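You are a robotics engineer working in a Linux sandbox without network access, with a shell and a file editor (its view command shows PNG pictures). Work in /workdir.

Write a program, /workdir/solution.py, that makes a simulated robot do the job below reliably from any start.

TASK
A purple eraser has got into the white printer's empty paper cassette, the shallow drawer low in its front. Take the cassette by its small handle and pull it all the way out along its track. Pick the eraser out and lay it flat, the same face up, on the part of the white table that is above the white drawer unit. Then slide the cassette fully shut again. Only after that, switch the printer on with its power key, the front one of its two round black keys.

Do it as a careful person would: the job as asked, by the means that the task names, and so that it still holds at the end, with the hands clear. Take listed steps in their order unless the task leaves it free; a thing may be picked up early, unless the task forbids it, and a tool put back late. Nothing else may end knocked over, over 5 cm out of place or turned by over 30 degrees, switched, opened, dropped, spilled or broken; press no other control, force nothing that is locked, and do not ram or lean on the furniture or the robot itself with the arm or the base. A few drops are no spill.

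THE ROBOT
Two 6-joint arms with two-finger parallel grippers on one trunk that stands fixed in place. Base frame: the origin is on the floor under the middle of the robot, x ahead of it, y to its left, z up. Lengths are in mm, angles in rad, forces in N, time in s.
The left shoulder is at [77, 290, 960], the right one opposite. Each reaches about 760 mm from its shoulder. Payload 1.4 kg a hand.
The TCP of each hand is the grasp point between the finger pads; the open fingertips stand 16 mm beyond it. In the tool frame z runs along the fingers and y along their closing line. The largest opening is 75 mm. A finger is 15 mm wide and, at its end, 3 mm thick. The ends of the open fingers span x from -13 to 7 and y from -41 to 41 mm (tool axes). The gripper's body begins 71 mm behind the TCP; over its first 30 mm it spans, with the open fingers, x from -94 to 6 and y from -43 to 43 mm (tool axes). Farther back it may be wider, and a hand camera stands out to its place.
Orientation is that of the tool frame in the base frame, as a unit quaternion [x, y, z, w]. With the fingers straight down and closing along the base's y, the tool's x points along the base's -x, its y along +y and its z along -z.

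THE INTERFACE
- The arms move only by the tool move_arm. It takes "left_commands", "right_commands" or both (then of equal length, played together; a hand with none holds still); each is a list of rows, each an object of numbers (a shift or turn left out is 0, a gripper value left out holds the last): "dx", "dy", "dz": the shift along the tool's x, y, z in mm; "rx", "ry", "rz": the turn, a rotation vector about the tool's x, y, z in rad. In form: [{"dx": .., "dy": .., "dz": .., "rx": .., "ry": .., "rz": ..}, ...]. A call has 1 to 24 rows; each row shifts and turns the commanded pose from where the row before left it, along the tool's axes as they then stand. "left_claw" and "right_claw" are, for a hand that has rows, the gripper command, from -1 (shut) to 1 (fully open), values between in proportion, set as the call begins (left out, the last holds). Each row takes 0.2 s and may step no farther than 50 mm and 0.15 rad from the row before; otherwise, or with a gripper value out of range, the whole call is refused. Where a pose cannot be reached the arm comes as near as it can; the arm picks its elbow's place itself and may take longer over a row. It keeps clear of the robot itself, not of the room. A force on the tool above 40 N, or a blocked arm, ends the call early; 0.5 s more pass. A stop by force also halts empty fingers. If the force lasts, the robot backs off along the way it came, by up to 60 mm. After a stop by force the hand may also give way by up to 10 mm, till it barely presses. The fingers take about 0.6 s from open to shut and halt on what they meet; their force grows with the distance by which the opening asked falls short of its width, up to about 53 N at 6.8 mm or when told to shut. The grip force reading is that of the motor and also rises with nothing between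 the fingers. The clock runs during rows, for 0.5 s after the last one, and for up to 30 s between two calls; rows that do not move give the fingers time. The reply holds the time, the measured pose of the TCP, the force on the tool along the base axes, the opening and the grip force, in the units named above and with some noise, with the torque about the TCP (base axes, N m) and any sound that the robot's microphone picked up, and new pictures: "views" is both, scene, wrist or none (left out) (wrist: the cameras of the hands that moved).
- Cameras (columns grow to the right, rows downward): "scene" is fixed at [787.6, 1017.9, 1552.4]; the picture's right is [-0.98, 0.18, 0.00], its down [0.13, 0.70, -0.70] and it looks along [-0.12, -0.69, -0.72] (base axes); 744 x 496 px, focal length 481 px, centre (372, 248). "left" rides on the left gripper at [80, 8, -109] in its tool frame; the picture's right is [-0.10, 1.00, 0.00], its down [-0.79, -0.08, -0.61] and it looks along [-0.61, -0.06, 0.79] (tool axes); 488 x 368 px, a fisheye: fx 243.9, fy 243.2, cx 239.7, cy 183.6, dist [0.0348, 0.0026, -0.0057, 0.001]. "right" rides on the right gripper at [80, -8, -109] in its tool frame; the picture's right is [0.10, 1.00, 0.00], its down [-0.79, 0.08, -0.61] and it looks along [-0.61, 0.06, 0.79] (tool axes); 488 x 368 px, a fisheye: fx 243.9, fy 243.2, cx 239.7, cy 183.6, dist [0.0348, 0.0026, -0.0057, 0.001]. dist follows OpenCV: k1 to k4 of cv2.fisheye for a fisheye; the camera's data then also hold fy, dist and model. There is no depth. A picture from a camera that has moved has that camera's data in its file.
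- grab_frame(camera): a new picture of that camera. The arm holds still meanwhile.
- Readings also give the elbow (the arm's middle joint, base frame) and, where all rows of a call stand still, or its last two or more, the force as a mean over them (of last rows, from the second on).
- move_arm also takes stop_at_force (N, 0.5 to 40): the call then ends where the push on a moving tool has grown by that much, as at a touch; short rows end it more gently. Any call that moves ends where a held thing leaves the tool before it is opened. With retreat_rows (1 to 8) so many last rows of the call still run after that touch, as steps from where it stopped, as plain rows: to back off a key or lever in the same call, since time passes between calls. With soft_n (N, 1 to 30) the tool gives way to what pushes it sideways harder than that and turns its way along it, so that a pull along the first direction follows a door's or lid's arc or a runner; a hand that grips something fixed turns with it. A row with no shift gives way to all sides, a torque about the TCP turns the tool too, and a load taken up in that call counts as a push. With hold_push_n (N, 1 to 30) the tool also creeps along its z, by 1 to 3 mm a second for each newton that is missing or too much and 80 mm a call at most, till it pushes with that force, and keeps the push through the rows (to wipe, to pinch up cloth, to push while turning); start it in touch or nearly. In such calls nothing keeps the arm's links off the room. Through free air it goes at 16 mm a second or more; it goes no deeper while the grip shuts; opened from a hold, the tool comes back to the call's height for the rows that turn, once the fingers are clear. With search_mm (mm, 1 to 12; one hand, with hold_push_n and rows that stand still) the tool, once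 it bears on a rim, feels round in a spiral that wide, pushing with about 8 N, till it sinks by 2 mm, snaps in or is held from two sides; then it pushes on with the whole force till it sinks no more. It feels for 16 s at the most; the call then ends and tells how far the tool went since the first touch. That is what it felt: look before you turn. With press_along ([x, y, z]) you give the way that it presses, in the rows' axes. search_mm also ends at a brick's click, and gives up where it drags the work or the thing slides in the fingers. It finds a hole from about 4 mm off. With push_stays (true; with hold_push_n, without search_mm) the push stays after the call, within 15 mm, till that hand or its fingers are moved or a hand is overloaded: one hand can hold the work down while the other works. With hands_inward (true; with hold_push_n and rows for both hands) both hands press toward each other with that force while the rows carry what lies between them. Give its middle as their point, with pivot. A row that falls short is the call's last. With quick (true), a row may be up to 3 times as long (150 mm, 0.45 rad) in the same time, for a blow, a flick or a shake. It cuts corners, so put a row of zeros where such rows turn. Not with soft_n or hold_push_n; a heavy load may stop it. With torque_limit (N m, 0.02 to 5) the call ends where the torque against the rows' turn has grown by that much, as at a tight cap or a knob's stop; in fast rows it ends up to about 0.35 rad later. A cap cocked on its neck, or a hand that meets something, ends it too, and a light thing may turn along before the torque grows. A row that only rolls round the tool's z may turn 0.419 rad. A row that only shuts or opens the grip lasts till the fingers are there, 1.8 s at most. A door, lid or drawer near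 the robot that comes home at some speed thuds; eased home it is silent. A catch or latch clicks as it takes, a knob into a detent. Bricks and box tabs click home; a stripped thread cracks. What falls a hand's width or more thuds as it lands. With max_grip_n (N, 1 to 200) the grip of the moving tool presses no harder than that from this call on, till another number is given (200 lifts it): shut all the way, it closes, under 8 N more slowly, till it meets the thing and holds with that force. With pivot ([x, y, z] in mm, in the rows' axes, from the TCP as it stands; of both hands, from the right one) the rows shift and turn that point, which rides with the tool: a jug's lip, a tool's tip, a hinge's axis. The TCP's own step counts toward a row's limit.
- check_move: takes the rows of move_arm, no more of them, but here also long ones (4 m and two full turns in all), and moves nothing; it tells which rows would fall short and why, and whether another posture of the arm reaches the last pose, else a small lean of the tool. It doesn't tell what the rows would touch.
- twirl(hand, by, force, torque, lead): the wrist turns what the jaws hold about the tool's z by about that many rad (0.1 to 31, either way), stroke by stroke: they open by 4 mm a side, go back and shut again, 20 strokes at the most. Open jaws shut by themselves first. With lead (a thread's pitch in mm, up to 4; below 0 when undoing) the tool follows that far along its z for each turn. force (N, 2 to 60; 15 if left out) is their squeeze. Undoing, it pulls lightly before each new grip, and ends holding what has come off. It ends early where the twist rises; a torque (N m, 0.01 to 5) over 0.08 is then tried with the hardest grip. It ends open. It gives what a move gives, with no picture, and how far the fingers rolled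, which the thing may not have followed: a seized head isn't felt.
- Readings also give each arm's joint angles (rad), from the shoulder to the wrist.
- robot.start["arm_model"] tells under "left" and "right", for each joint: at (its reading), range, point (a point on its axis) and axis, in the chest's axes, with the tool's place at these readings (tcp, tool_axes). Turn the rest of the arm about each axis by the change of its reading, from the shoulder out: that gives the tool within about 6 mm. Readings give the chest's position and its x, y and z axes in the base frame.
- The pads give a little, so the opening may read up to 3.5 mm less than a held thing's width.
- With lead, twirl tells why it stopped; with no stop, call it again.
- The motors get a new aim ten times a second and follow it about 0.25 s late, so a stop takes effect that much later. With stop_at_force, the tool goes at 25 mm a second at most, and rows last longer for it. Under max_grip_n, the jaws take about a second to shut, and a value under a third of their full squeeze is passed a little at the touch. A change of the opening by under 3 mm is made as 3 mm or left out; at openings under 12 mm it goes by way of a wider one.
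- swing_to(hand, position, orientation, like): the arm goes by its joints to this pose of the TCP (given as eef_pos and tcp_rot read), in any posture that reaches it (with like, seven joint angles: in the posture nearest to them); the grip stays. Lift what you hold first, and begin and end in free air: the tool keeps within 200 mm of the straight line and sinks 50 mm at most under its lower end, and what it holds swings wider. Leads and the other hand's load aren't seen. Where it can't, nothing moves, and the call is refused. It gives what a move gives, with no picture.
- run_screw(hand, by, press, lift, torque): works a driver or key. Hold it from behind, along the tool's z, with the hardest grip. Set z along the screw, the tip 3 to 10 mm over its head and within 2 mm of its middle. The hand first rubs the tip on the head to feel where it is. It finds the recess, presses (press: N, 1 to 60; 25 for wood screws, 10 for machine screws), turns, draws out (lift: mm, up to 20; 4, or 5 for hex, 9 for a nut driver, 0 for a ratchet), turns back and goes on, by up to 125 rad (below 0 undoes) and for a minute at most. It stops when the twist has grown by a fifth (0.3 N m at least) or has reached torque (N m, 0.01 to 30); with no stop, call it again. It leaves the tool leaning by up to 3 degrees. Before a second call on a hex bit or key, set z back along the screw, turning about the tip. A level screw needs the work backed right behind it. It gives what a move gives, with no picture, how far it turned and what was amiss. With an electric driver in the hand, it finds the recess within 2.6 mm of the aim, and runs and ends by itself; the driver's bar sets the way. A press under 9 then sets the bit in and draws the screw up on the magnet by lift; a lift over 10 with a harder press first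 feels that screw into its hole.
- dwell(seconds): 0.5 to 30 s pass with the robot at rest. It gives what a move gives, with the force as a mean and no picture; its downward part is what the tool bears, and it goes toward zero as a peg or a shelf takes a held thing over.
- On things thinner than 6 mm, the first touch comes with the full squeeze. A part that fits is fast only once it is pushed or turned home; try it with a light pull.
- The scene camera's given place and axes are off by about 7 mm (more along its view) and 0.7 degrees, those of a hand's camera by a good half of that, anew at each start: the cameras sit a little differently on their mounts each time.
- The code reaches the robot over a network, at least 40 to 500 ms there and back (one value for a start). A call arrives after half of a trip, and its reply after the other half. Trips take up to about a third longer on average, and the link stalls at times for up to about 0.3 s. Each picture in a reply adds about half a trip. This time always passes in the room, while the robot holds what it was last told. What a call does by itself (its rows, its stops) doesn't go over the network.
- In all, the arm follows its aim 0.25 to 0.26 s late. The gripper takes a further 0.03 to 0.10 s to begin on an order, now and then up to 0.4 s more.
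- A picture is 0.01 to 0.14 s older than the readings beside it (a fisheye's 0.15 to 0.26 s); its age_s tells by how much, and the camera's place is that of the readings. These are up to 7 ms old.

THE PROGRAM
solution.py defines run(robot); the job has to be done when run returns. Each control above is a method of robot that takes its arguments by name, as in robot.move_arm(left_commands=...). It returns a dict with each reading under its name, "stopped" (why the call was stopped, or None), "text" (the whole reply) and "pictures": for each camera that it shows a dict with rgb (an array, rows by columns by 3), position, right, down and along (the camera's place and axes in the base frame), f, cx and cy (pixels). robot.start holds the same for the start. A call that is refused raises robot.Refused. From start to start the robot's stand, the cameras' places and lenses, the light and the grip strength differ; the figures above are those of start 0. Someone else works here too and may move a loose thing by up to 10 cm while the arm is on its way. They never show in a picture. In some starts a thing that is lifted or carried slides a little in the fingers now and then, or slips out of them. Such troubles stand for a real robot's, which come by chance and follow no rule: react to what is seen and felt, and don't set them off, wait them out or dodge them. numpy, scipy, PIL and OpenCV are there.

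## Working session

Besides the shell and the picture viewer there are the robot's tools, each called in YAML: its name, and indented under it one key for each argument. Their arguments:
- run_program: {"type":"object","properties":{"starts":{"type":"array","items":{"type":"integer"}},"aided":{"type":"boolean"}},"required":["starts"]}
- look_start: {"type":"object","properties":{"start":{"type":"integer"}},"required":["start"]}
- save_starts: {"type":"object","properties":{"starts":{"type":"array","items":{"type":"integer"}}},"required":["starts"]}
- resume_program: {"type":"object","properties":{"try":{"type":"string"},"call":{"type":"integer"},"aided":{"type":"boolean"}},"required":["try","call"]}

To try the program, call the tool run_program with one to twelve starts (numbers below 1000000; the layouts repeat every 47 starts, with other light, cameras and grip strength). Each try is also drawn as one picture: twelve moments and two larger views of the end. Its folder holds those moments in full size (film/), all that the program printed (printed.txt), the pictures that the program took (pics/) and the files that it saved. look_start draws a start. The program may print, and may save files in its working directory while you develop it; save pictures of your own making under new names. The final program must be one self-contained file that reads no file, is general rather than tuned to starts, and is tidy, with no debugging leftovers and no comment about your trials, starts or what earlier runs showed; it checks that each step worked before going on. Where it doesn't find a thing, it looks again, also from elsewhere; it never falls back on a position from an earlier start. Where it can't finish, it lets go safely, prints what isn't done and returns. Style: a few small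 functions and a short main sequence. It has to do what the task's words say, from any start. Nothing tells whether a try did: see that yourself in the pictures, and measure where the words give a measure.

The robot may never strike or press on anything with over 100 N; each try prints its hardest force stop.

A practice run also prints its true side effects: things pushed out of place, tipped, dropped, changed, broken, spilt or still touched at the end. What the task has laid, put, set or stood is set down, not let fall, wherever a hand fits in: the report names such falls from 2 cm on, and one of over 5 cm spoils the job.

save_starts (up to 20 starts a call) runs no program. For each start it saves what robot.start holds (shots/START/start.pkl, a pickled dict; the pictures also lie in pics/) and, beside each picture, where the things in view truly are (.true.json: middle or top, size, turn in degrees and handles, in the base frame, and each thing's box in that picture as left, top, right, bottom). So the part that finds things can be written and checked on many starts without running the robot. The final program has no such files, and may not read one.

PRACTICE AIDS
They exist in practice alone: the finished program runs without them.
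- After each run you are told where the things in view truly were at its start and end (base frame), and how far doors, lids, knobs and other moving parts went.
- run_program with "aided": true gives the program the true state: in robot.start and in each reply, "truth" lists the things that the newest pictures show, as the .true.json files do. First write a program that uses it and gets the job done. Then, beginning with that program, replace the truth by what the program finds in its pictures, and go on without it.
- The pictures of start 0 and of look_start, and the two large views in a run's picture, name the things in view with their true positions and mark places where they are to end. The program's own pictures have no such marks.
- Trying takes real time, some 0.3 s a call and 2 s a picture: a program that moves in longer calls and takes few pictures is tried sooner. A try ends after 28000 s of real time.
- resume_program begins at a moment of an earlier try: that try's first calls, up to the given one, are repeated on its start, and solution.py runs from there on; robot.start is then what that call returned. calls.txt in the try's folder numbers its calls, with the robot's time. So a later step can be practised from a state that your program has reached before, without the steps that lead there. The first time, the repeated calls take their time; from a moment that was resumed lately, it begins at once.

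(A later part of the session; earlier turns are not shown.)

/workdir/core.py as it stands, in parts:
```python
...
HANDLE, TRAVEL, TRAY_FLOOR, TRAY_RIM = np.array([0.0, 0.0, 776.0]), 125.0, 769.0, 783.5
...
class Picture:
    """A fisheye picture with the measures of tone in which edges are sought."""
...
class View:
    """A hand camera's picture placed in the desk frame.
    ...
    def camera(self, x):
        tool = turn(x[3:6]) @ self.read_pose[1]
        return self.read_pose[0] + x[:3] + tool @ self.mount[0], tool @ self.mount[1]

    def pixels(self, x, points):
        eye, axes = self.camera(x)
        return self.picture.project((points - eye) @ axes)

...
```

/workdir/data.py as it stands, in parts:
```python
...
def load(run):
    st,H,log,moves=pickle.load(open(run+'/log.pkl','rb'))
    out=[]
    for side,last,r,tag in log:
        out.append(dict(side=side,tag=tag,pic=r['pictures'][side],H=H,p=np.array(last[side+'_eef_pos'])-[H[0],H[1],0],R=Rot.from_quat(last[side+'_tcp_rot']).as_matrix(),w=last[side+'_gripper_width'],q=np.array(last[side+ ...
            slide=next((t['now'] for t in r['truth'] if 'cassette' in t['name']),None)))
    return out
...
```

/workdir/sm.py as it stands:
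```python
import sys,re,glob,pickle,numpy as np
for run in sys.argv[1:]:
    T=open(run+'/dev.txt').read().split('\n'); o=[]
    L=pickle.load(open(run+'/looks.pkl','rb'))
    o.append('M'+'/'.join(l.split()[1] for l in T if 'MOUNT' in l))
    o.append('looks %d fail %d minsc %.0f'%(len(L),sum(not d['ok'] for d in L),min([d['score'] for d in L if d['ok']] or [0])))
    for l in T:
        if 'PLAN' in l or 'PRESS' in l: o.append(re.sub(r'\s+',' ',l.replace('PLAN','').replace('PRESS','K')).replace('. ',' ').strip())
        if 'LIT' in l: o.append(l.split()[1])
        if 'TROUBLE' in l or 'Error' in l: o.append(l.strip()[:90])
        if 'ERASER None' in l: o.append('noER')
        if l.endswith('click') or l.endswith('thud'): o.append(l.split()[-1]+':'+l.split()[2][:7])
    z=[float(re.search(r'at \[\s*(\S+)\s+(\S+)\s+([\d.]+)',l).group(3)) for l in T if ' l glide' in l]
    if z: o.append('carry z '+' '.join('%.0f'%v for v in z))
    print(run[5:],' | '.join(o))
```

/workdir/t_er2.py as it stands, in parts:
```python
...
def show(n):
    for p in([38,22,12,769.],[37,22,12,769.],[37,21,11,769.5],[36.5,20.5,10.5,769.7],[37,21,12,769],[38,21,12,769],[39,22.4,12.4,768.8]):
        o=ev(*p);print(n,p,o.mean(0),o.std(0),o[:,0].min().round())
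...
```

run_program:
  starts: [115,116,117,118,119,120,121,122,123,124,125,126]

```text
start 115: the program ran to its end; ended at 215 s after 128 calls; force stops 0; side effects: none; picture: runs/014_start115/film.png
truly, at the start (base frame, mm): printer paper cassette middle [700.0, -83.0, 770.0], slid to 0.0 (shut 0.0, open 125.0); white table top [700.0, 430.0, 757.0], turned -90.0 degrees; printer power key middle [674.0, 25.0, 817.0], slid to -0.0 (shut 0.0, open 2.0); hole punch lever middle [660.0, 212.0, 815.0], turned to -0.0 degrees (shut 0.0, open 16.0); hole punch middle [670.0, 210.0, 776.0], turned -100.0 degrees
truly, at the end (base frame, mm): printer paper cassette middle [700.0, -83.0, 770.0], slid to 0.2 (shut 0.0, open 125.0); eraser middle [622.0, 469.0, 763.0], turned -90.0 degrees; white table top [700.0, 430.0, 757.0], turned -90.0 degrees; printer power key middle [674.0, 25.0, 817.0], slid to -0.0 (shut 0.0, open 2.0); roll end cap middle [532.0, -502.0, 908.0], turned -90.0 degrees; roll end cap middle [534.0, -554.0, 909.0], turned -90.0 degrees; hole punch lever middle [660.0, 212.0, 815.0], turned to -0.0 degrees (shut 0.0, open 16.0); roll end cap middle [531.0, -636.0, 917.0], turned -90.0 degrees; hole punch middle [670.0, 210.0, 776.0], turned -100.0 degrees; roll end cap middle [529.0, -641.0, 857.0], turned -90.0 degrees; glitter gold vinyl roll middle [696.0, -502.0, 908.0], turned -90.0 degrees; printer lid middle [733.0, -220.0, 842.0], turned to -0.0 degrees (shut 0.0, open 85.0); pale vinyl roll middle [713.0, -501.0, 965.0], turned -90.0 degrees; pearl vinyl roll middle [718.0, -502.0, 1018.0], turned -90.0 degrees; roll end cap middle [532.0, -690.0, 973.0], turned -90.0 degrees; matt red vinyl roll middle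 [708.0, -505.0, 851.0], turned -90.0 degrees
truly, parts that move: printer paper cassette slides from 0 (shut) to 125 (open) mm: 0 at the start, 0 to 125 on the way, 0.2 at the end; printer power key slides from 0 (shut) to 2 (open) mm: -0 at the start, -0 to 1.1 on the way, -0 at the end; hole punch lever turns from 0 (shut) to 16 (open) degrees: -0 at the start, -0 to -0 on the way, -0 at the end; printer print key slides from 0 (shut) to 2 (open) mm: -0 at the start, -0 to -0 on the way, -0 at the end; stapler arm turns from 0 (shut) to 9 (open) degrees: -0 at the start, -0 to -0 on the way, -0 at the end; printer lid turns from 0 (shut) to 85 (open) degrees: -0 at the start, -0 to -0 on the way, -0 at the end; top white drawer unit drawer slides from 0 (shut) to 265 (open) mm: 0 at the start, 0 to 0 on the way, 0 at the end; swatch book cover turns from 0 (shut) to 180 (open) degrees: -0 at the start, -0 to -0 on the way, -0 at the end

start 116: the program ran to its end; ended at 210 s after 148 calls; force stops 0; side effects: none; picture: runs/014_start116/film.png
truly, at the start (base frame, mm): printer paper cassette middle [650.0, -133.0, 770.0], slid to 0.0 (shut 0.0, open 125.0); white table top [650.0, 380.0, 757.0], turned -90.0 degrees; printer power key middle [624.0, -25.0, 817.0], slid to -0.0 (shut 0.0, open 2.0); hole punch lever middle [610.0, 162.0, 815.0], turned to -0.0 degrees (shut 0.0, open 16.0); roll end cap middle [482.0, -552.0, 908.0], turned -90.0 degrees; hole punch middle [620.0, 160.0, 776.0], turned -100.0 degrees; printer lid middle [684.0, -270.0, 842.0], turned to -0.0 degrees (shut 0.0, open 85.0); printer print key middle [664.0, -25.0, 831.0], slid to -0.0 (shut 0.0, open 2.0); roll end cap middle [484.0, -604.0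, 909.0], turned -90.0 degrees; transfer printer middle [695.0, -244.0, 813.0], turned -90.0 degrees
truly, at the end (base frame, mm): printer paper cassette middle [649.0, -133.0, 770.0], slid to 0.1 (shut 0.0, open 125.0); eraser middle [574.0, 422.0, 763.0], turned -90.0 degrees; white table top [650.0, 380.0, 757.0], turned -90.0 degrees; printer power key middle [624.0, -25.0, 817.0], slid to -0.0 (shut 0.0, open 2.0); roll end cap middle [482.0, -552.0, 908.0], turned -90.0 degrees; hole punch lever middle [610.0, 162.0, 815.0], turned to -0.0 degrees (shut 0.0, open 16.0); roll end cap middle [484.0, -604.0, 909.0], turned -90.0 degrees; printer lid middle [683.0, -270.0, 842.0], turned to -0.0 degrees (shut 0.0, open 85.0); hole punch middle [620.0, 160.0, 776.0], turned -100.0 degrees; glitter gold vinyl roll middle [646.0, -552.0, 908.0], turned -90.0 degrees; stapler arm middle [700.0, 348.0, 798.0], turned to -0.0 degrees (shut 0.0, open 9.0); pale vinyl roll middle [663.0, -551.0, 965.0], turned -90.0 degrees; roll end cap middle [481.0, -686.0, 917.0], turned -90.0 degrees; stapler middle [700.0, 350.0, 773.0], turned -82.0 degrees; transfer printer middle [695.0, -244.0, 813.0], turned -90.0 degrees; pearl vinyl roll middle [668.0, -552.0, 1018.0], turned -90.0 degrees
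truly, parts that move: printer paper cassette slides from 0 (shut) to 125 (open) mm: 0 at the start, 0 to 125 on the way, 0.1 at the end; printer power key slides from 0 (shut) to 2 (open) mm: -0 at the start, -0 to 0.7 on the way, -0 at the end; hole punch lever turns from 0 (shut) to 16 (open) degrees: -0 at the start, -0 to -0 on the way, -0 at the end; printer lid turns from 0 (shut) to 85 (open) degrees: -0 at the start, -0 to -0 on the way, -0 at the end; printer print key slides from 0 (shut) to 2 (open) mm: -0 at the start, -0 to -0 on the way, -0 at the end; stapler arm turns from 0 (shut) to 9 (open) degrees: -0 at the start, -0 to -0 on the way, -0 at the end; top white drawer unit drawer slides from 0 (shut) to 265 (open) mm: 0 at the start, 0 to 0 on the way, 0 at the end; swatch book cover turns from 0 (shut) to 180 (open) degrees: -0 at the start, -0 to -0 on the way, -0 at the end

start 117: the program ran to its end; ended at 287 s after 190 calls; force stops 0; side effects: none; picture: runs/014_start117/film.png
truly, at the start (base frame, mm): printer paper cassette middle [750.0, -133.0, 770.0], slid to 0.0 (shut 0.0, open 125.0); white table top [750.0, 380.0, 757.0], turned -90.0 degrees; printer power key middle [724.0, -25.0, 817.0], slid to -0.0 (shut 0.0, open 2.0); hole punch lever middle [710.0, 162.0, 815.0], turned to -0.0 degrees (shut 0.0, open 16.0); roll end cap middle [582.0, -552.0, 908.0], turned -90.0 degrees
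truly, at the end (base frame, mm): printer paper cassette middle [750.0, -133.0, 770.0], slid to 0.1 (shut 0.0, open 125.0); eraser middle [675.0, 420.0, 763.0], turned 0.0 degrees; white table top [750.0, 380.0, 757.0], turned -90.0 degrees; printer power key middle [724.0, -25.0, 817.0], slid to -0.0 (shut 0.0, open 2.0); roll end cap middle [582.0, -552.0, 908.0], turned -90.0 degrees; roll end cap middle [584.0, -604.0, 909.0], turned -90.0 degrees; hole punch lever middle [710.0, 162.0, 815.0], turned to -0.0 degrees (shut 0.0, open 16.0)
truly, parts that move: printer paper cassette slides from 0 (shut) to 125 (open) mm: 0 at the start, 0 to 125 on the way, 0.1 at the end; printer power key slides from 0 (shut) to 2 (open) mm: -0 at the start, -0 to 0.6 on the way, -0 at the end; hole punch lever turns from 0 (shut) to 16 (open) degrees: -0 at the start, -0 to -0 on the way, -0 at the end; printer print key slides from 0 (shut) to 2 (open) mm: -0 at the start, -0 to -0 on the way, -0 at the end; stapler arm turns from 0 (shut) to 9 (open) degrees: -0 at the start, -0 to -0 on the way, -0 at the end; printer lid turns from 0 (shut) to 85 (open) degrees: -0 at the start, -0 to -0 on the way, -0 at the end; top white drawer unit drawer slides from 0 (shut) to 265 (open) mm: 0 at the start, 0 to 0 on the way, 0 at the end; swatch book cover turns from 0 (shut) to 180 (open) degrees: -0 at the start, -0 to -0 on the way, -0 at the end

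start 118: the program ran to its end; ended at 199 s after 137 calls; force stops 0; side effects: none; picture: runs/014_start118/film.png
truly, at the start (base frame, mm): printer paper cassette middle [700.0, -133.0, 770.0], slid to 0.0 (shut 0.0, open 125.0); white table top [700.0, 380.0, 757.0], turned -90.0 degrees; printer power key middle [674.0, -25.0, 817.0], slid to -0.0 (shut 0.0, open 2.0); hole punch lever middle [660.0, 162.0, 815.0], turned to -0.0 degrees (shut 0.0, open 16.0); roll end cap middle [532.0, -552.0, 908.0], turned -90.0 degrees; hole punch middle [670.0, 160.0, 776.0], turned -100.0 degrees; printer lid middle [734.0, -270.0, 842.0], turned to -0.0 degrees (shut 0.0, open 85.0); printer print key middle [714.0, -25.0, 831.0], slid to -0.0 (shut 0.0, open 2.0); roll end cap middle [534.0, -604.0, 909.0], turned -90.0 degrees
truly, at the end (base frame, mm): printer paper cassette middle [699.0, -133.0, 770.0], slid to 0.1 (shut 0.0, open 125.0); eraser middle [620.0, 414.0, 763.0], turned -1.0 degrees; white table top [700.0, 380.0, 757.0], turned -90.0 degrees; printer power key middle [674.0, -25.0, 817.0], slid to -0.0 (shut 0.0, open 2.0); roll end cap middle [532.0, -552.0, 908.0], turned -90.0 degrees; roll end cap middle [534.0, -604.0, 909.0], turned -90.0 degrees; hole punch lever middle [660.0, 162.0, 815.0], turned to -0.0 degrees (shut 0.0, open 16.0); hole punch middle [670.0, 160.0, 776.0], turned -100.0 degrees; printer lid middle [733.0, -270.0, 842.0], turned to -0.0 degrees (shut 0.0, open 85.0); roll end cap middle [531.0, -686.0, 917.0], turned -90.0 degrees; glitter gold vinyl roll middle [696.0, -552.0, 908.0], turned -90.0 degrees
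truly, parts that move: printer paper cassette slides from 0 (shut) to 125 (open) mm: 0 at the start, 0 to 125 on the way, 0.1 at the end; printer power key slides from 0 (shut) to 2 (open) mm: -0 at the start, -0 to 0.7 on the way, -0 at the end; hole punch lever turns from 0 (shut) to 16 (open) degrees: -0 at the start, -0 to -0 on the way, -0 at the end; printer lid turns from 0 (shut) to 85 (open) degrees: -0 at the start, -0 to -0 on the way, -0 at the end; printer print key slides from 0 (shut) to 2 (open) mm: -0 at the start, -0 to -0 on the way, -0 at the end; stapler arm turns from 0 (shut) to 9 (open) degrees: -0 at the start, -0 to -0 on the way, -0 at the end; top white drawer unit drawer slides from 0 (shut) to 265 (open) mm: 0 at the start, 0 to 0 on the way, 0 at the end; swatch book cover turns from 0 (shut) to 180 (open) degrees: -0 at the start, -0 to -0 on the way, -0 at the end

start 119: the program ran to its end; ended at 247 s after 143 calls; force stops 0; side effects: none; picture: runs/014_start119/film.png
truly, at the start (base frame, mm): printer paper cassette middle [750.0, -83.0, 770.0], slid to 0.0 (shut 0.0, open 125.0); white table top [750.0, 430.0, 757.0], turned -90.0 degrees; printer power key middle [724.0, 25.0, 817.0], slid to -0.0 (shut 0.0, open 2.0); hole punch lever middle [710.0, 212.0, 815.0], turned to -0.0 degrees (shut 0.0, open 16.0)
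truly, at the end (base frame, mm): printer paper cassette middle [749.0, -83.0, 770.0], slid to 0.1 (shut 0.0, open 125.0); eraser middle [676.0, 472.0, 763.0], turned -91.0 degrees; white table top [750.0, 430.0, 757.0], turned -90.0 degrees; printer power key middle [724.0, 25.0, 817.0], slid to -0.0 (shut 0.0, open 2.0); roll end cap middle [582.0, -502.0, 908.0], turned -90.0 degrees; roll end cap middle [584.0, -554.0, 909.0], turned -90.0 degrees; hole punch lever middle [710.0, 212.0, 815.0], turned to -0.0 degrees (shut 0.0, open 16.0); roll end cap middle [581.0, -636.0, 917.0], turned -90.0 degrees; roll end cap middle [579.0, -641.0, 857.0], turned -90.0 degrees
truly, parts that move: printer paper cassette slides from 0 (shut) to 125 (open) mm: 0 at the start, 0 to 125 on the way, 0.1 at the end; printer power key slides from 0 (shut) to 2 (open) mm: -0 at the start, -0 to 0.6 on the way, -0 at the end; hole punch lever turns from 0 (shut) to 16 (open) degrees: -0 at the start, -0 to -0 on the way, -0 at the end; printer print key slides from 0 (shut) to 2 (open) mm: -0 at the start, -0 to -0 on the way, -0 at the end; printer lid turns from 0 (shut) to 85 (open) degrees: -0 at the start, -0 to -0 on the way, -0 at the end; stapler arm turns from 0 (shut) to 9 (open) degrees: -0 at the start, -0 to -0 on the way, -0 at the end; top white drawer unit drawer slides from 0 (shut) to 265 (open) mm: 0 at the start, 0 to 0 on the way, 0 at the end; swatch book cover turns from 0 (shut) to 180 (open) degrees: -0 at the start, -0 to -0 on the way, -0 at the end

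start 120: the program ran to its end; ended at 221 s after 138 calls; force stops 0; side effects: none; picture: runs/014_start120/film.png
truly, at the start (base frame, mm): printer paper cassette middle [700.0, -83.0, 770.0], slid to 0.0 (shut 0.0, open 125.0); white table top [700.0, 430.0, 757.0], turned -90.0 degrees; printer power key middle [674.0, 25.0, 817.0], slid to -0.0 (shut 0.0, open 2.0); hole punch lever middle [660.0, 212.0, 815.0], turned to -0.0 degrees (shut 0.0, open 16.0); printer print key middle [714.0, 25.0, 831.0], slid to -0.0 (shut 0.0, open 2.0); hole punch middle [670.0, 210.0, 776.0], turned -100.0 degrees
truly, at the end (base frame, mm): printer paper cassette middle [699.0, -83.0, 770.0], slid to 0.1 (shut 0.0, open 125.0); eraser middle [626.0, 478.0, 763.0], turned -90.0 degrees; white table top [700.0, 430.0, 757.0], turned -90.0 degrees; printer power key middle [674.0, 25.0, 817.0], slid to -0.0 (shut 0.0, open 2.0); roll end cap middle [532.0, -502.0, 908.0], turned -90.0 degrees; roll end cap middle [534.0, -554.0, 909.0], turned -90.0 degrees; hole punch lever middle [660.0, 212.0, 815.0], turned to -0.0 degrees (shut 0.0, open 16.0); roll end cap middle [531.0, -636.0, 917.0], turned -90.0 degrees; hole punch middle [670.0, 210.0, 776.0], turned -100.0 degrees; roll end cap middle [529.0, -641.0, 857.0], turned -90.0 degrees; glitter gold vinyl roll middle [696.0, -502.0, 908.0], turned -90.0 degrees; printer lid middle [733.0, -220.0, 842.0], turned to -0.0 degrees (shut 0.0, open 85.0); pale vinyl roll middle [713.0, -501.0, 965.0], turned -90.0 degrees; pearl vinyl roll middle [718.0, -502.0, 1018.0], turned -90.0 degrees; roll end cap middle [532.0, -690.0, 973.0], turned -90.0 degrees; matt red vinyl roll middle [708.0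, -505.0, 851.0], turned -90.0 degrees
truly, parts that move: printer paper cassette slides from 0 (shut) to 125 (open) mm: 0 at the start, 0 to 125 on the way, 0.1 at the end; printer power key slides from 0 (shut) to 2 (open) mm: -0 at the start, -0 to 0.9 on the way, -0 at the end; hole punch lever turns from 0 (shut) to 16 (open) degrees: -0 at the start, -0 to -0 on the way, -0 at the end; printer print key slides from 0 (shut) to 2 (open) mm: -0 at the start, -0 to -0 on the way, -0 at the end; stapler arm turns from 0 (shut) to 9 (open) degrees: -0 at the start, -0 to -0 on the way, -0 at the end; printer lid turns from 0 (shut) to 85 (open) degrees: -0 at the start, -0 to -0 on the way, -0 at the end; top white drawer unit drawer slides from 0 (shut) to 265 (open) mm: 0 at the start, 0 to 0 on the way, 0 at the end; swatch book cover turns from 0 (shut) to 180 (open) degrees: -0 at the start, -0 to -0 on the way, -0 at the end

start 121: the program ran to its end; ended at 234 s after 137 calls; force stops 0; side effects: none; picture: runs/014_start121/film.png
truly, at the start (base frame, mm): printer paper cassette middle [650.0, -133.0, 770.0], slid to 0.0 (shut 0.0, open 125.0); white table top [650.0, 380.0, 757.0], turned -90.0 degrees; printer power key middle [624.0, -25.0, 817.0], slid to -0.0 (shut 0.0, open 2.0); hole punch lever middle [610.0, 162.0, 815.0], turned to -0.0 degrees (shut 0.0, open 16.0); hole punch middle [620.0, 160.0, 776.0], turned -100.0 degrees; printer print key middle [664.0, -25.0, 831.0], slid to -0.0 (shut 0.0, open 2.0); printer lid middle [684.0, -270.0, 842.0], turned to -0.0 degrees (shut 0.0, open 85.0); roll end cap middle [482.0, -552.0, 908.0], turned -90.0 degrees
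truly, at the end (base frame, mm): printer paper cassette middle [650.0, -133.0, 770.0], slid to 0.1 (shut 0.0, open 125.0); eraser middle [570.0, 395.0, 763.0], turned -90.0 degrees; white table top [650.0, 380.0, 757.0], turned -90.0 degrees; printer power key middle [624.0, -25.0, 817.0], slid to -0.0 (shut 0.0, open 2.0); roll end cap middle [482.0, -552.0, 908.0], turned -90.0 degrees; hole punch lever middle [610.0, 162.0, 815.0], turned to -0.0 degrees (shut 0.0, open 16.0); roll end cap middle [484.0, -604.0, 909.0], turned -90.0 degrees; printer lid middle [684.0, -270.0, 842.0], turned to -0.0 degrees (shut 0.0, open 85.0); hole punch middle [620.0, 160.0, 776.0], turned -100.0 degrees; glitter gold vinyl roll middle [646.0, -552.0, 908.0], turned -90.0 degrees; stapler arm middle [700.0, 348.0, 798.0], turned to -0.0 degrees (shut 0.0, open 9.0); pale vinyl roll middle [663.0, -551.0, 965.0], turned -90.0 degrees; roll end cap middle [481.0, -686.0, 917.0], turned -90.0 degrees; stapler middle [700.0, 350.0, 773.0], turned -82.0 degrees; transfer printer middle [695.0, -244.0, 813.0], turned -90.0 degrees; pearl vinyl roll middle [668.0, -552.0, 1018.0], turned -90.0 degrees
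truly, parts that move: printer paper cassette slides from 0 (shut) to 125 (open) mm: 0 at the start, 0 to 125 on the way, 0.1 at the end; printer power key slides from 0 (shut) to 2 (open) mm: -0 at the start, -0 to 0.9 on the way, -0 at the end; hole punch lever turns from 0 (shut) to 16 (open) degrees: -0 at the start, -0 to -0 on the way, -0 at the end; printer print key slides from 0 (shut) to 2 (open) mm: -0 at the start, -0 to -0 on the way, -0 at the end; printer lid turns from 0 (shut) to 85 (open) degrees: -0 at the start, -0 to -0 on the way, -0 at the end; stapler arm turns from 0 (shut) to 9 (open) degrees: -0 at the start, -0 to -0 on the way, -0 at the end; top white drawer unit drawer slides from 0 (shut) to 265 (open) mm: 0 at the start, 0 to 0 on the way, 0 at the end; swatch book cover turns from 0 (shut) to 180 (open) degrees: -0 at the start, -0 to -0 on the way, -0 at the end

start 122: the program ran to its end; ended at 254 s after 196 calls; force stops 0; side effects: none; picture: runs/014_start122/film.png
truly, at the start (base frame, mm): printer paper cassette middle [750.0, -133.0, 770.0], slid to 0.0 (shut 0.0, open 125.0); white table top [750.0, 380.0, 757.0], turned -90.0 degrees; printer power key middle [724.0, -25.0, 817.0], slid to -0.0 (shut 0.0, open 2.0)
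truly, at the end (base frame, mm): printer paper cassette middle [750.0, -133.0, 770.0], slid to 0.1 (shut 0.0, open 125.0); eraser middle [677.0, 411.0, 763.0], turned 0.0 degrees; white table top [750.0, 380.0, 757.0], turned -90.0 degrees; printer power key middle [724.0, -25.0, 817.0], slid to -0.0 (shut 0.0, open 2.0); roll end cap middle [582.0, -552.0, 908.0], turned -90.0 degrees; roll end cap middle [584.0, -604.0, 909.0], turned -90.0 degrees; hole punch lever middle [710.0, 162.0, 815.0], turned to -0.0 degrees (shut 0.0, open 16.0)
truly, parts that move: printer paper cassette slides from 0 (shut) to 125 (open) mm: 0 at the start, 0 to 125 on the way, 0.1 at the end; printer power key slides from 0 (shut) to 2 (open) mm: -0 at the start, -0 to 0.6 on the way, -0 at the end; hole punch lever turns from 0 (shut) to 16 (open) degrees: -0 at the start, -0 to -0 on the way, -0 at the end; printer print key slides from 0 (shut) to 2 (open) mm: -0 at the start, -0 to -0 on the way, -0 at the end; stapler arm turns from 0 (shut) to 9 (open) degrees: -0 at the start, -0 to -0 on the way, -0 at the end; printer lid turns from 0 (shut) to 85 (open) degrees: -0 at the start, -0 to -0 on the way, -0 at the end; top white drawer unit drawer slides from 0 (shut) to 265 (open) mm: 0 at the start, 0 to 0 on the way, 0 at the end; swatch book cover turns from 0 (shut) to 180 (open) degrees: -0 at the start, -0 to -0 on the way, -0 at the end

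start 123: the program ran to its end; ended at 208 s after 138 calls; force stops 0; side effects: none; picture: runs/014_start123/film.png
truly, at the start (base frame, mm): printer paper cassette middle [700.0, -133.0, 770.0], slid to 0.0 (shut 0.0, open 125.0); white table top [700.0, 380.0, 757.0], turned -90.0 degrees; printer power key middle [674.0, -25.0, 817.0], slid to -0.0 (shut 0.0, open 2.0); hole punch lever middle [660.0, 162.0, 815.0], turned to -0.0 degrees (shut 0.0, open 16.0); roll end cap middle [532.0, -552.0, 908.0], turned -90.0 degrees; hole punch middle [670.0, 160.0, 776.0], turned -100.0 degrees; printer lid middle [734.0, -270.0, 842.0], turned to -0.0 degrees (shut 0.0, open 85.0); roll end cap middle [534.0, -604.0, 909.0], turned -90.0 degrees; printer print key middle [714.0, -25.0, 831.0], slid to -0.0 (shut 0.0, open 2.0)
truly, at the end (base frame, mm): printer paper cassette middle [699.0, -133.0, 770.0], slid to 0.1 (shut 0.0, open 125.0); eraser middle [642.0, 405.0, 763.0], turned 1.0 degrees; white table top [700.0, 380.0, 757.0], turned -90.0 degrees; printer power key middle [674.0, -25.0, 817.0], slid to -0.0 (shut 0.0, open 2.0); roll end cap middle [532.0, -552.0, 908.0], turned -90.0 degrees; roll end cap middle [534.0, -604.0, 909.0], turned -90.0 degrees; hole punch lever middle [660.0, 162.0, 815.0], turned to -0.0 degrees (shut 0.0, open 16.0); printer lid middle [733.0, -270.0, 842.0], turned to -0.0 degrees (shut 0.0, open 85.0); hole punch middle [670.0, 160.0, 776.0], turned -100.0 degrees; roll end cap middle [531.0, -686.0, 917.0], turned -90.0 degrees; glitter gold vinyl roll middle [696.0, -552.0, 908.0], turned -90.0 degrees
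truly, parts that move: printer paper cassette slides from 0 (shut) to 125 (open) mm: 0 at the start, 0 to 125 on the way, 0.1 at the end; printer power key slides from 0 (shut) to 2 (open) mm: -0 at the start, -0 to 1.2 on the way, -0 at the end; hole punch lever turns from 0 (shut) to 16 (open) degrees: -0 at the start, -0 to -0 on the way, -0 at the end; printer lid turns from 0 (shut) to 85 (open) degrees: -0 at the start, -0 to -0 on the way, -0 at the end; printer print key slides from 0 (shut) to 2 (open) mm: -0 at the start, -0 to -0 on the way, -0 at the end; stapler arm turns from 0 (shut) to 9 (open) degrees: -0 at the start, -0 to -0 on the way, -0 at the end; top white drawer unit drawer slides from 0 (shut) to 265 (open) mm: 0 at the start, 0 to 0 on the way, 0 at the end; swatch book cover turns from 0 (shut) to 180 (open) degrees: -0 at the start, -0 to -0 on the way, -0 at the end

start 124: the program ran to its end; ended at 196 s after 149 calls; force stops 0; side effects: none; picture: runs/014_start124/film.png
truly, at the start (base frame, mm): printer paper cassette middle [750.0, -83.0, 770.0], slid to 0.0 (shut 0.0, open 125.0); white table top [750.0, 430.0, 757.0], turned -90.0 degrees; printer power key middle [724.0, 25.0, 817.0], slid to -0.0 (shut 0.0, open 2.0); hole punch lever middle [710.0, 212.0, 815.0], turned to -0.0 degrees (shut 0.0, open 16.0)
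truly, at the end (base frame, mm): printer paper cassette middle [749.0, -83.0, 770.0], slid to 0.1 (shut 0.0, open 125.0); eraser middle [673.0, 452.0, 763.0], turned 1.0 degrees; white table top [750.0, 430.0, 757.0], turned -90.0 degrees; printer power key middle [724.0, 25.0, 817.0], slid to -0.0 (shut 0.0, open 2.0); roll end cap middle [582.0, -502.0, 908.0], turned -90.0 degrees; roll end cap middle [584.0, -554.0, 909.0], turned -90.0 degrees; hole punch lever middle [710.0, 212.0, 815.0], turned to -0.0 degrees (shut 0.0, open 16.0); roll end cap middle [581.0, -636.0, 917.0], turned -90.0 degrees; roll end cap middle [579.0, -641.0, 857.0], turned -90.0 degrees; hole punch middle [720.0, 210.0, 776.0], turned -100.0 degrees
truly, parts that move: printer paper cassette slides from 0 (shut) to 125 (open) mm: 0 at the start, 0 to 125 on the way, 0.1 at the end; printer power key slides from 0 (shut) to 2 (open) mm: -0 at the start, -0 to 0.3 on the way, -0 at the end; hole punch lever turns from 0 (shut) to 16 (open) degrees: -0 at the start, -0 to -0 on the way, -0 at the end; printer print key slides from 0 (shut) to 2 (open) mm: -0 at the start, -0 to -0 on the way, -0 at the end; stapler arm turns from 0 (shut) to 9 (open) degrees: -0 at the start, -0 to -0 on the way, -0 at the end; printer lid turns from 0 (shut) to 85 (open) degrees: -0 at the start, -0 to -0 on the way, -0 at the end; top white drawer unit drawer slides from 0 (shut) to 265 (open) mm: 0 at the start, 0 to 0 on the way, 0 at the end; swatch book cover turns from 0 (shut) to 180 (open) degrees: -0 at the start, -0 to -0 on the way, -0 at the end

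start 125: the program ran to its end; ended at 180 s after 129 calls; force stops 0; side effects: none; picture: runs/014_start125/film.png
truly, at the start (base frame, mm): printer paper cassette middle [700.0, -83.0, 770.0], slid to 0.0 (shut 0.0, open 125.0); white table top [700.0, 430.0, 757.0], turned -90.0 degrees; printer power key middle [674.0, 25.0, 817.0], slid to -0.0 (shut 0.0, open 2.0); roll end cap middle [532.0, -502.0, 908.0], turned -90.0 degrees
truly, at the end (base frame, mm): printer paper cassette middle [700.0, -83.0, 770.0], slid to 0.1 (shut 0.0, open 125.0); eraser middle [626.0, 466.0, 763.0], turned -90.0 degrees; white table top [700.0, 430.0, 757.0], turned -90.0 degrees; printer power key middle [674.0, 25.0, 817.0], slid to -0.0 (shut 0.0, open 2.0); roll end cap middle [532.0, -502.0, 908.0], turned -90.0 degrees; roll end cap middle [534.0, -554.0, 909.0], turned -90.0 degrees; hole punch lever middle [660.0, 212.0, 815.0], turned to -0.0 degrees (shut 0.0, open 16.0); roll end cap middle [531.0, -636.0, 917.0], turned -90.0 degrees; hole punch middle [670.0, 210.0, 776.0], turned -100.0 degrees; roll end cap middle [529.0, -641.0, 857.0], turned -90.0 degrees; glitter gold vinyl roll middle [696.0, -502.0, 908.0], turned -90.0 degrees; printer lid middle [733.0, -220.0, 842.0], turned to -0.0 degrees (shut 0.0, open 85.0); pale vinyl roll middle [713.0, -501.0, 965.0], turned -90.0 degrees; matt red vinyl roll middle [708.0, -505.0, 851.0], turned -90.0 degrees; pearl vinyl roll middle [718.0, -502.0, 1018.0], turned -90.0 degrees; roll end cap middle [532.0, -690.0, 973.0], turned -90.0 degrees
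truly, parts that move: printer paper cassette slides from 0 (shut) to 125 (open) mm: 0 at the start, 0 to 125 on the way, 0.1 at the end; printer power key slides from 0 (shut) to 2 (open) mm: -0 at the start, -0 to 0.5 on the way, -0 at the end; hole punch lever turns from 0 (shut) to 16 (open) degrees: -0 at the start, -0 to -0 on the way, -0 at the end; printer print key slides from 0 (shut) to 2 (open) mm: -0 at the start, -0 to -0 on the way, -0 at the end; stapler arm turns from 0 (shut) to 9 (open) degrees: -0 at the start, -0 to -0 on the way, -0 at the end; printer lid turns from 0 (shut) to 85 (open) degrees: -0 at the start, -0 to -0 on the way, -0 at the end; top white drawer unit drawer slides from 0 (shut) to 265 (open) mm: 0 at the start, 0 to 0 on the way, 0 at the end; swatch book cover turns from 0 (shut) to 180 (open) degrees: -0 at the start, -0 to -0 on the way, -0 at the end

start 126: the program ran to its end; ended at 210 s after 129 calls; force stops 0; side effects: none; picture: runs/014_start126/film.png
truly, at the start (base frame, mm): printer paper cassette middle [650.0, -133.0, 770.0], slid to 0.0 (shut 0.0, open 125.0); white table top [650.0, 380.0, 757.0], turned -90.0 degrees; printer power key middle [624.0, -25.0, 817.0], slid to -0.0 (shut 0.0, open 2.0); hole punch lever middle [610.0, 162.0, 815.0], turned to -0.0 degrees (shut 0.0, open 16.0); hole punch middle [620.0, 160.0, 776.0], turned -100.0 degrees; printer print key middle [664.0, -25.0, 831.0], slid to -0.0 (shut 0.0, open 2.0)
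truly, at the end (base frame, mm): printer paper cassette middle [650.0, -133.0, 770.0], slid to 0.1 (shut 0.0, open 125.0); eraser middle [579.0, 401.0, 763.0], turned -90.0 degrees; white table top [650.0, 380.0, 757.0], turned -90.0 degrees; printer power key middle [624.0, -25.0, 817.0], slid to -0.0 (shut 0.0, open 2.0); roll end cap middle [482.0, -552.0, 908.0], turned -90.0 degrees; hole punch lever middle [610.0, 162.0, 815.0], turned to -0.0 degrees (shut 0.0, open 16.0); roll end cap middle [484.0, -604.0, 909.0], turned -90.0 degrees; printer lid middle [684.0, -270.0, 842.0], turned to -0.0 degrees (shut 0.0, open 85.0); hole punch middle [620.0, 160.0, 776.0], turned -100.0 degrees; stapler arm middle [700.0, 348.0, 798.0], turned to -0.0 degrees (shut 0.0, open 9.0); glitter gold vinyl roll middle [646.0, -552.0, 908.0], turned -90.0 degrees; pale vinyl roll middle [663.0, -551.0, 965.0], turned -90.0 degrees; stapler middle [700.0, 350.0, 773.0], turned -82.0 degrees; roll end cap middle [481.0, -686.0, 917.0], turned -90.0 degrees; transfer printer middle [695.0, -244.0, 813.0], turned -90.0 degrees; pearl vinyl roll middle [668.0, -552.0, 1018.0], turned -90.0 degrees
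truly, parts that move: printer paper cassette slides from 0 (shut) to 125 (open) mm: 0 at the start, 0 to 125 on the way, 0.1 at the end; printer power key slides from 0 (shut) to 2 (open) mm: -0 at the start, -0 to 1.3 on the way, -0 at the end; hole punch lever turns from 0 (shut) to 16 (open) degrees: -0 at the start, -0 to -0 on the way, -0 at the end; printer print key slides from 0 (shut) to 2 (open) mm: -0 at the start, -0 to -0 on the way, -0 at the end; stapler arm turns from 0 (shut) to 9 (open) degrees: -0 at the start, -0 to -0 on the way, -0 at the end; printer lid turns from 0 (shut) to 85 (open) degrees: -0 at the start, -0 to -0 on the way, -0 at the end; top white drawer unit drawer slides from 0 (shut) to 265 (open) mm: 0 at the start, 0 to 0 on the way, 0 at the end; swatch book cover turns from 0 (shut) to 180 (open) degrees: -0 at the start, -0 to -0 on the way, -0 at the end
```

```bash
cd /workdir; python3 sm.py runs/014_*
```

```text
014_start115 M0.97/0.96 | looks 17 fail 0 minsc 82 | [-58 -0.] 270 left [51 0 0 0 16 1.] to [ 10 554.] 0s | click:run_cas | K left [ 52.4 110.3 831.7] 57 | -0.234 | click:sink_to | -0.385 | carry z 815 788 791 787 792 798 794
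014_start116 M0.95/0.95 | looks 21 fail 4 minsc 35 | [-58 -0.] 270 left [54 0 0 0 16 1.] to [ 10 555.] 0s | click:run_cas | K right [ 55 106.8 832.7] 45 | -0.222 | click:sink_to | -0.528 | carry z 812 789 791 788 789 797 792
014_start117 M0.96/0.97 | looks 19 fail 0 minsc 36 | [-7 -9.] 271 right [39 1 0 0 16 1.] to [-52 32.] 1s | [-51 34.] 320 left [ 60 -40 0 0 16 0.] to [ 10 550.] 2s | click:run_cas | K right [ 50.1 104.8 830.2] 69 | -0.23 | click:sink_to | -0.341 | carry z 813 787 792 791 787 792 800
014_start118 M0.97/0.97 | looks 17 fail 0 minsc 35 | [-58 -0.] 270 left [ 54 -70 20 0 16 0.] to [ 10 553.] 1s | click:run_cas | K right [ 53 106 832.] 54 | -0.218 | click:sink_to | -0.402 | carry z 817 789 792 788 787 795 798
014_start119 M0.96/0.96 | looks 17 fail 0 minsc 82 | [-58 -0.] 270 left [ 54 -10 -10 10 16 1.] to [ 10 553.] 3s | click:run_cas | K left [ 50.1 111.2 830.2] 69 | -0.218 | click:sink_to | -0.354 | carry z 810 789 791 787 791 800 794
014_start120 M0.98/0.96 | looks 17 fail 0 minsc 72 | [-58 -0.] 270 left [54 0 0 0 16 1.] to [ 10 555.] 0s | click:run_cas | K left [ 51.8 110.5 831.4] 60 | -0.246 | click:sink_to | -0.378 | carry z 812 790 789 789 794 798 790
014_start121 M0.96/0.94 | looks 17 fail 0 minsc 32 | [-58 0.] 270 left [48 0 0 0 16 1.] to [ 10 544.] 0s | click:run_cas | K right [ 55 106.8 832.7] 45 | -0.207 | click:sink_to | -0.451 | carry z 815 790 790 791 791 795 793
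014_start122 M0.95/0.96 | looks 19 fail 0 minsc 37 | [-58 -0.] 270 right [39 0 0 0 16 1.] to [-52 32.] 3s | [-51 30.] 320 left [ 51 -40 0 15 16 0.] to [ 10 546.] 1s | click:run_cas | K right [ 50.6 105 830.6] 66 | -0.228 | click:sink_to | -0.384 | carry z 813 788 793 791 787 795 799
014_start123 M0.96/0.97 | looks 17 fail 0 minsc 34 | [-58 -1.] 270 left [ 54 -65 25 0 16 0.] to [ 10 544.] 1s | click:run_cas | K right [ 53 106 832.] 54 | -0.246 | click:sink_to | -0.42 | carry z 813 790 790 789 790 797 794
014_start124 M0.97/0.96 | looks 17 fail 0 minsc 75 | [-58 -0.] 271 left [ 54 -64 25 0 16 0.] to [ 10 553.] 1s | click:run_cas | K left [ 50.1 111.2 830.2] 69 | -0.213 | click:sink_to | -0.314 | carry z 813 790 790 791 789 799 792
014_start125 M0.95/0.96 | looks 17 fail 0 minsc 84 | [-58 -0.] 271 left [51 1 0 0 16 1.] to [ 10 551.] 0s | click:run_cas | K left [ 52.4 110.3 831.7] 57 | -0.231 | click:sink_to | -0.364 | carry z 812 790 792 788 790 797 794
014_start126 M0.97/0.96 | looks 17 fail 0 minsc 78 | [-57 0.] 271 left [51 1 0 0 16 1.] to [ 10 546.] 0s | click:run_cas | K left [ 54.3 109.5 832.5] 48 | -0.209 | click:sink_to | -0.357 | carry z 812 791 789 791 790 796 791
```

```bash
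cd /workdir; cat > /tmp/t.py <<'E'
import sys,pickle,cv2,numpy as np
sys.path.insert(0,'.')
from core import *
ims=[]
for run in ('014_start120','014_start116','014_start117'):
    L=pickle.load(open('runs/'+run+'/looks.pkl','rb'))
    d=[d for d in L if 'pick' in d['who']][0]
    v=View(Picture(d['pic']),d['read'],d['mount'],d['w'],d['x']); print(v.camera(v.x)[0])
    k=6
    c=v.pixels(v.x,np.array([10,0,TRAY_FLOOR])); x0,y0=int(c[0]-105),int(c[1]-45)
    im=d['pic']['rgb'][y0:y0+90,x0:x0+210,::-1]; im=cv2.resize(np.clip(im*1.5,0,255).astype(np.uint8),None,fx=k,fy=k*0.7,interpolation=cv2.INTER_CUBIC)
    for x in (0,20,40,60):
        for y in (-74,74):
            p=(v.pixels(v.x,np.array([x,y,TRAY_FLOOR]))-[x0,y0]+.5)*[k,k*.7]; cv2.circle(im,tuple(np.int32(p)),2,(0,0,255),-1)
    ims.append(im[::-1,::-1])
cv2.imwrite('pics/show.png',np.vstack(ims))
E
python3 /tmp/t.py
```

```text
[-188.4398258    -4.89543032  835.31220319]
[-195.23035273   -3.8457666   830.58938244]
[-133.05908475  -15.86428332  866.5788679 ]
```

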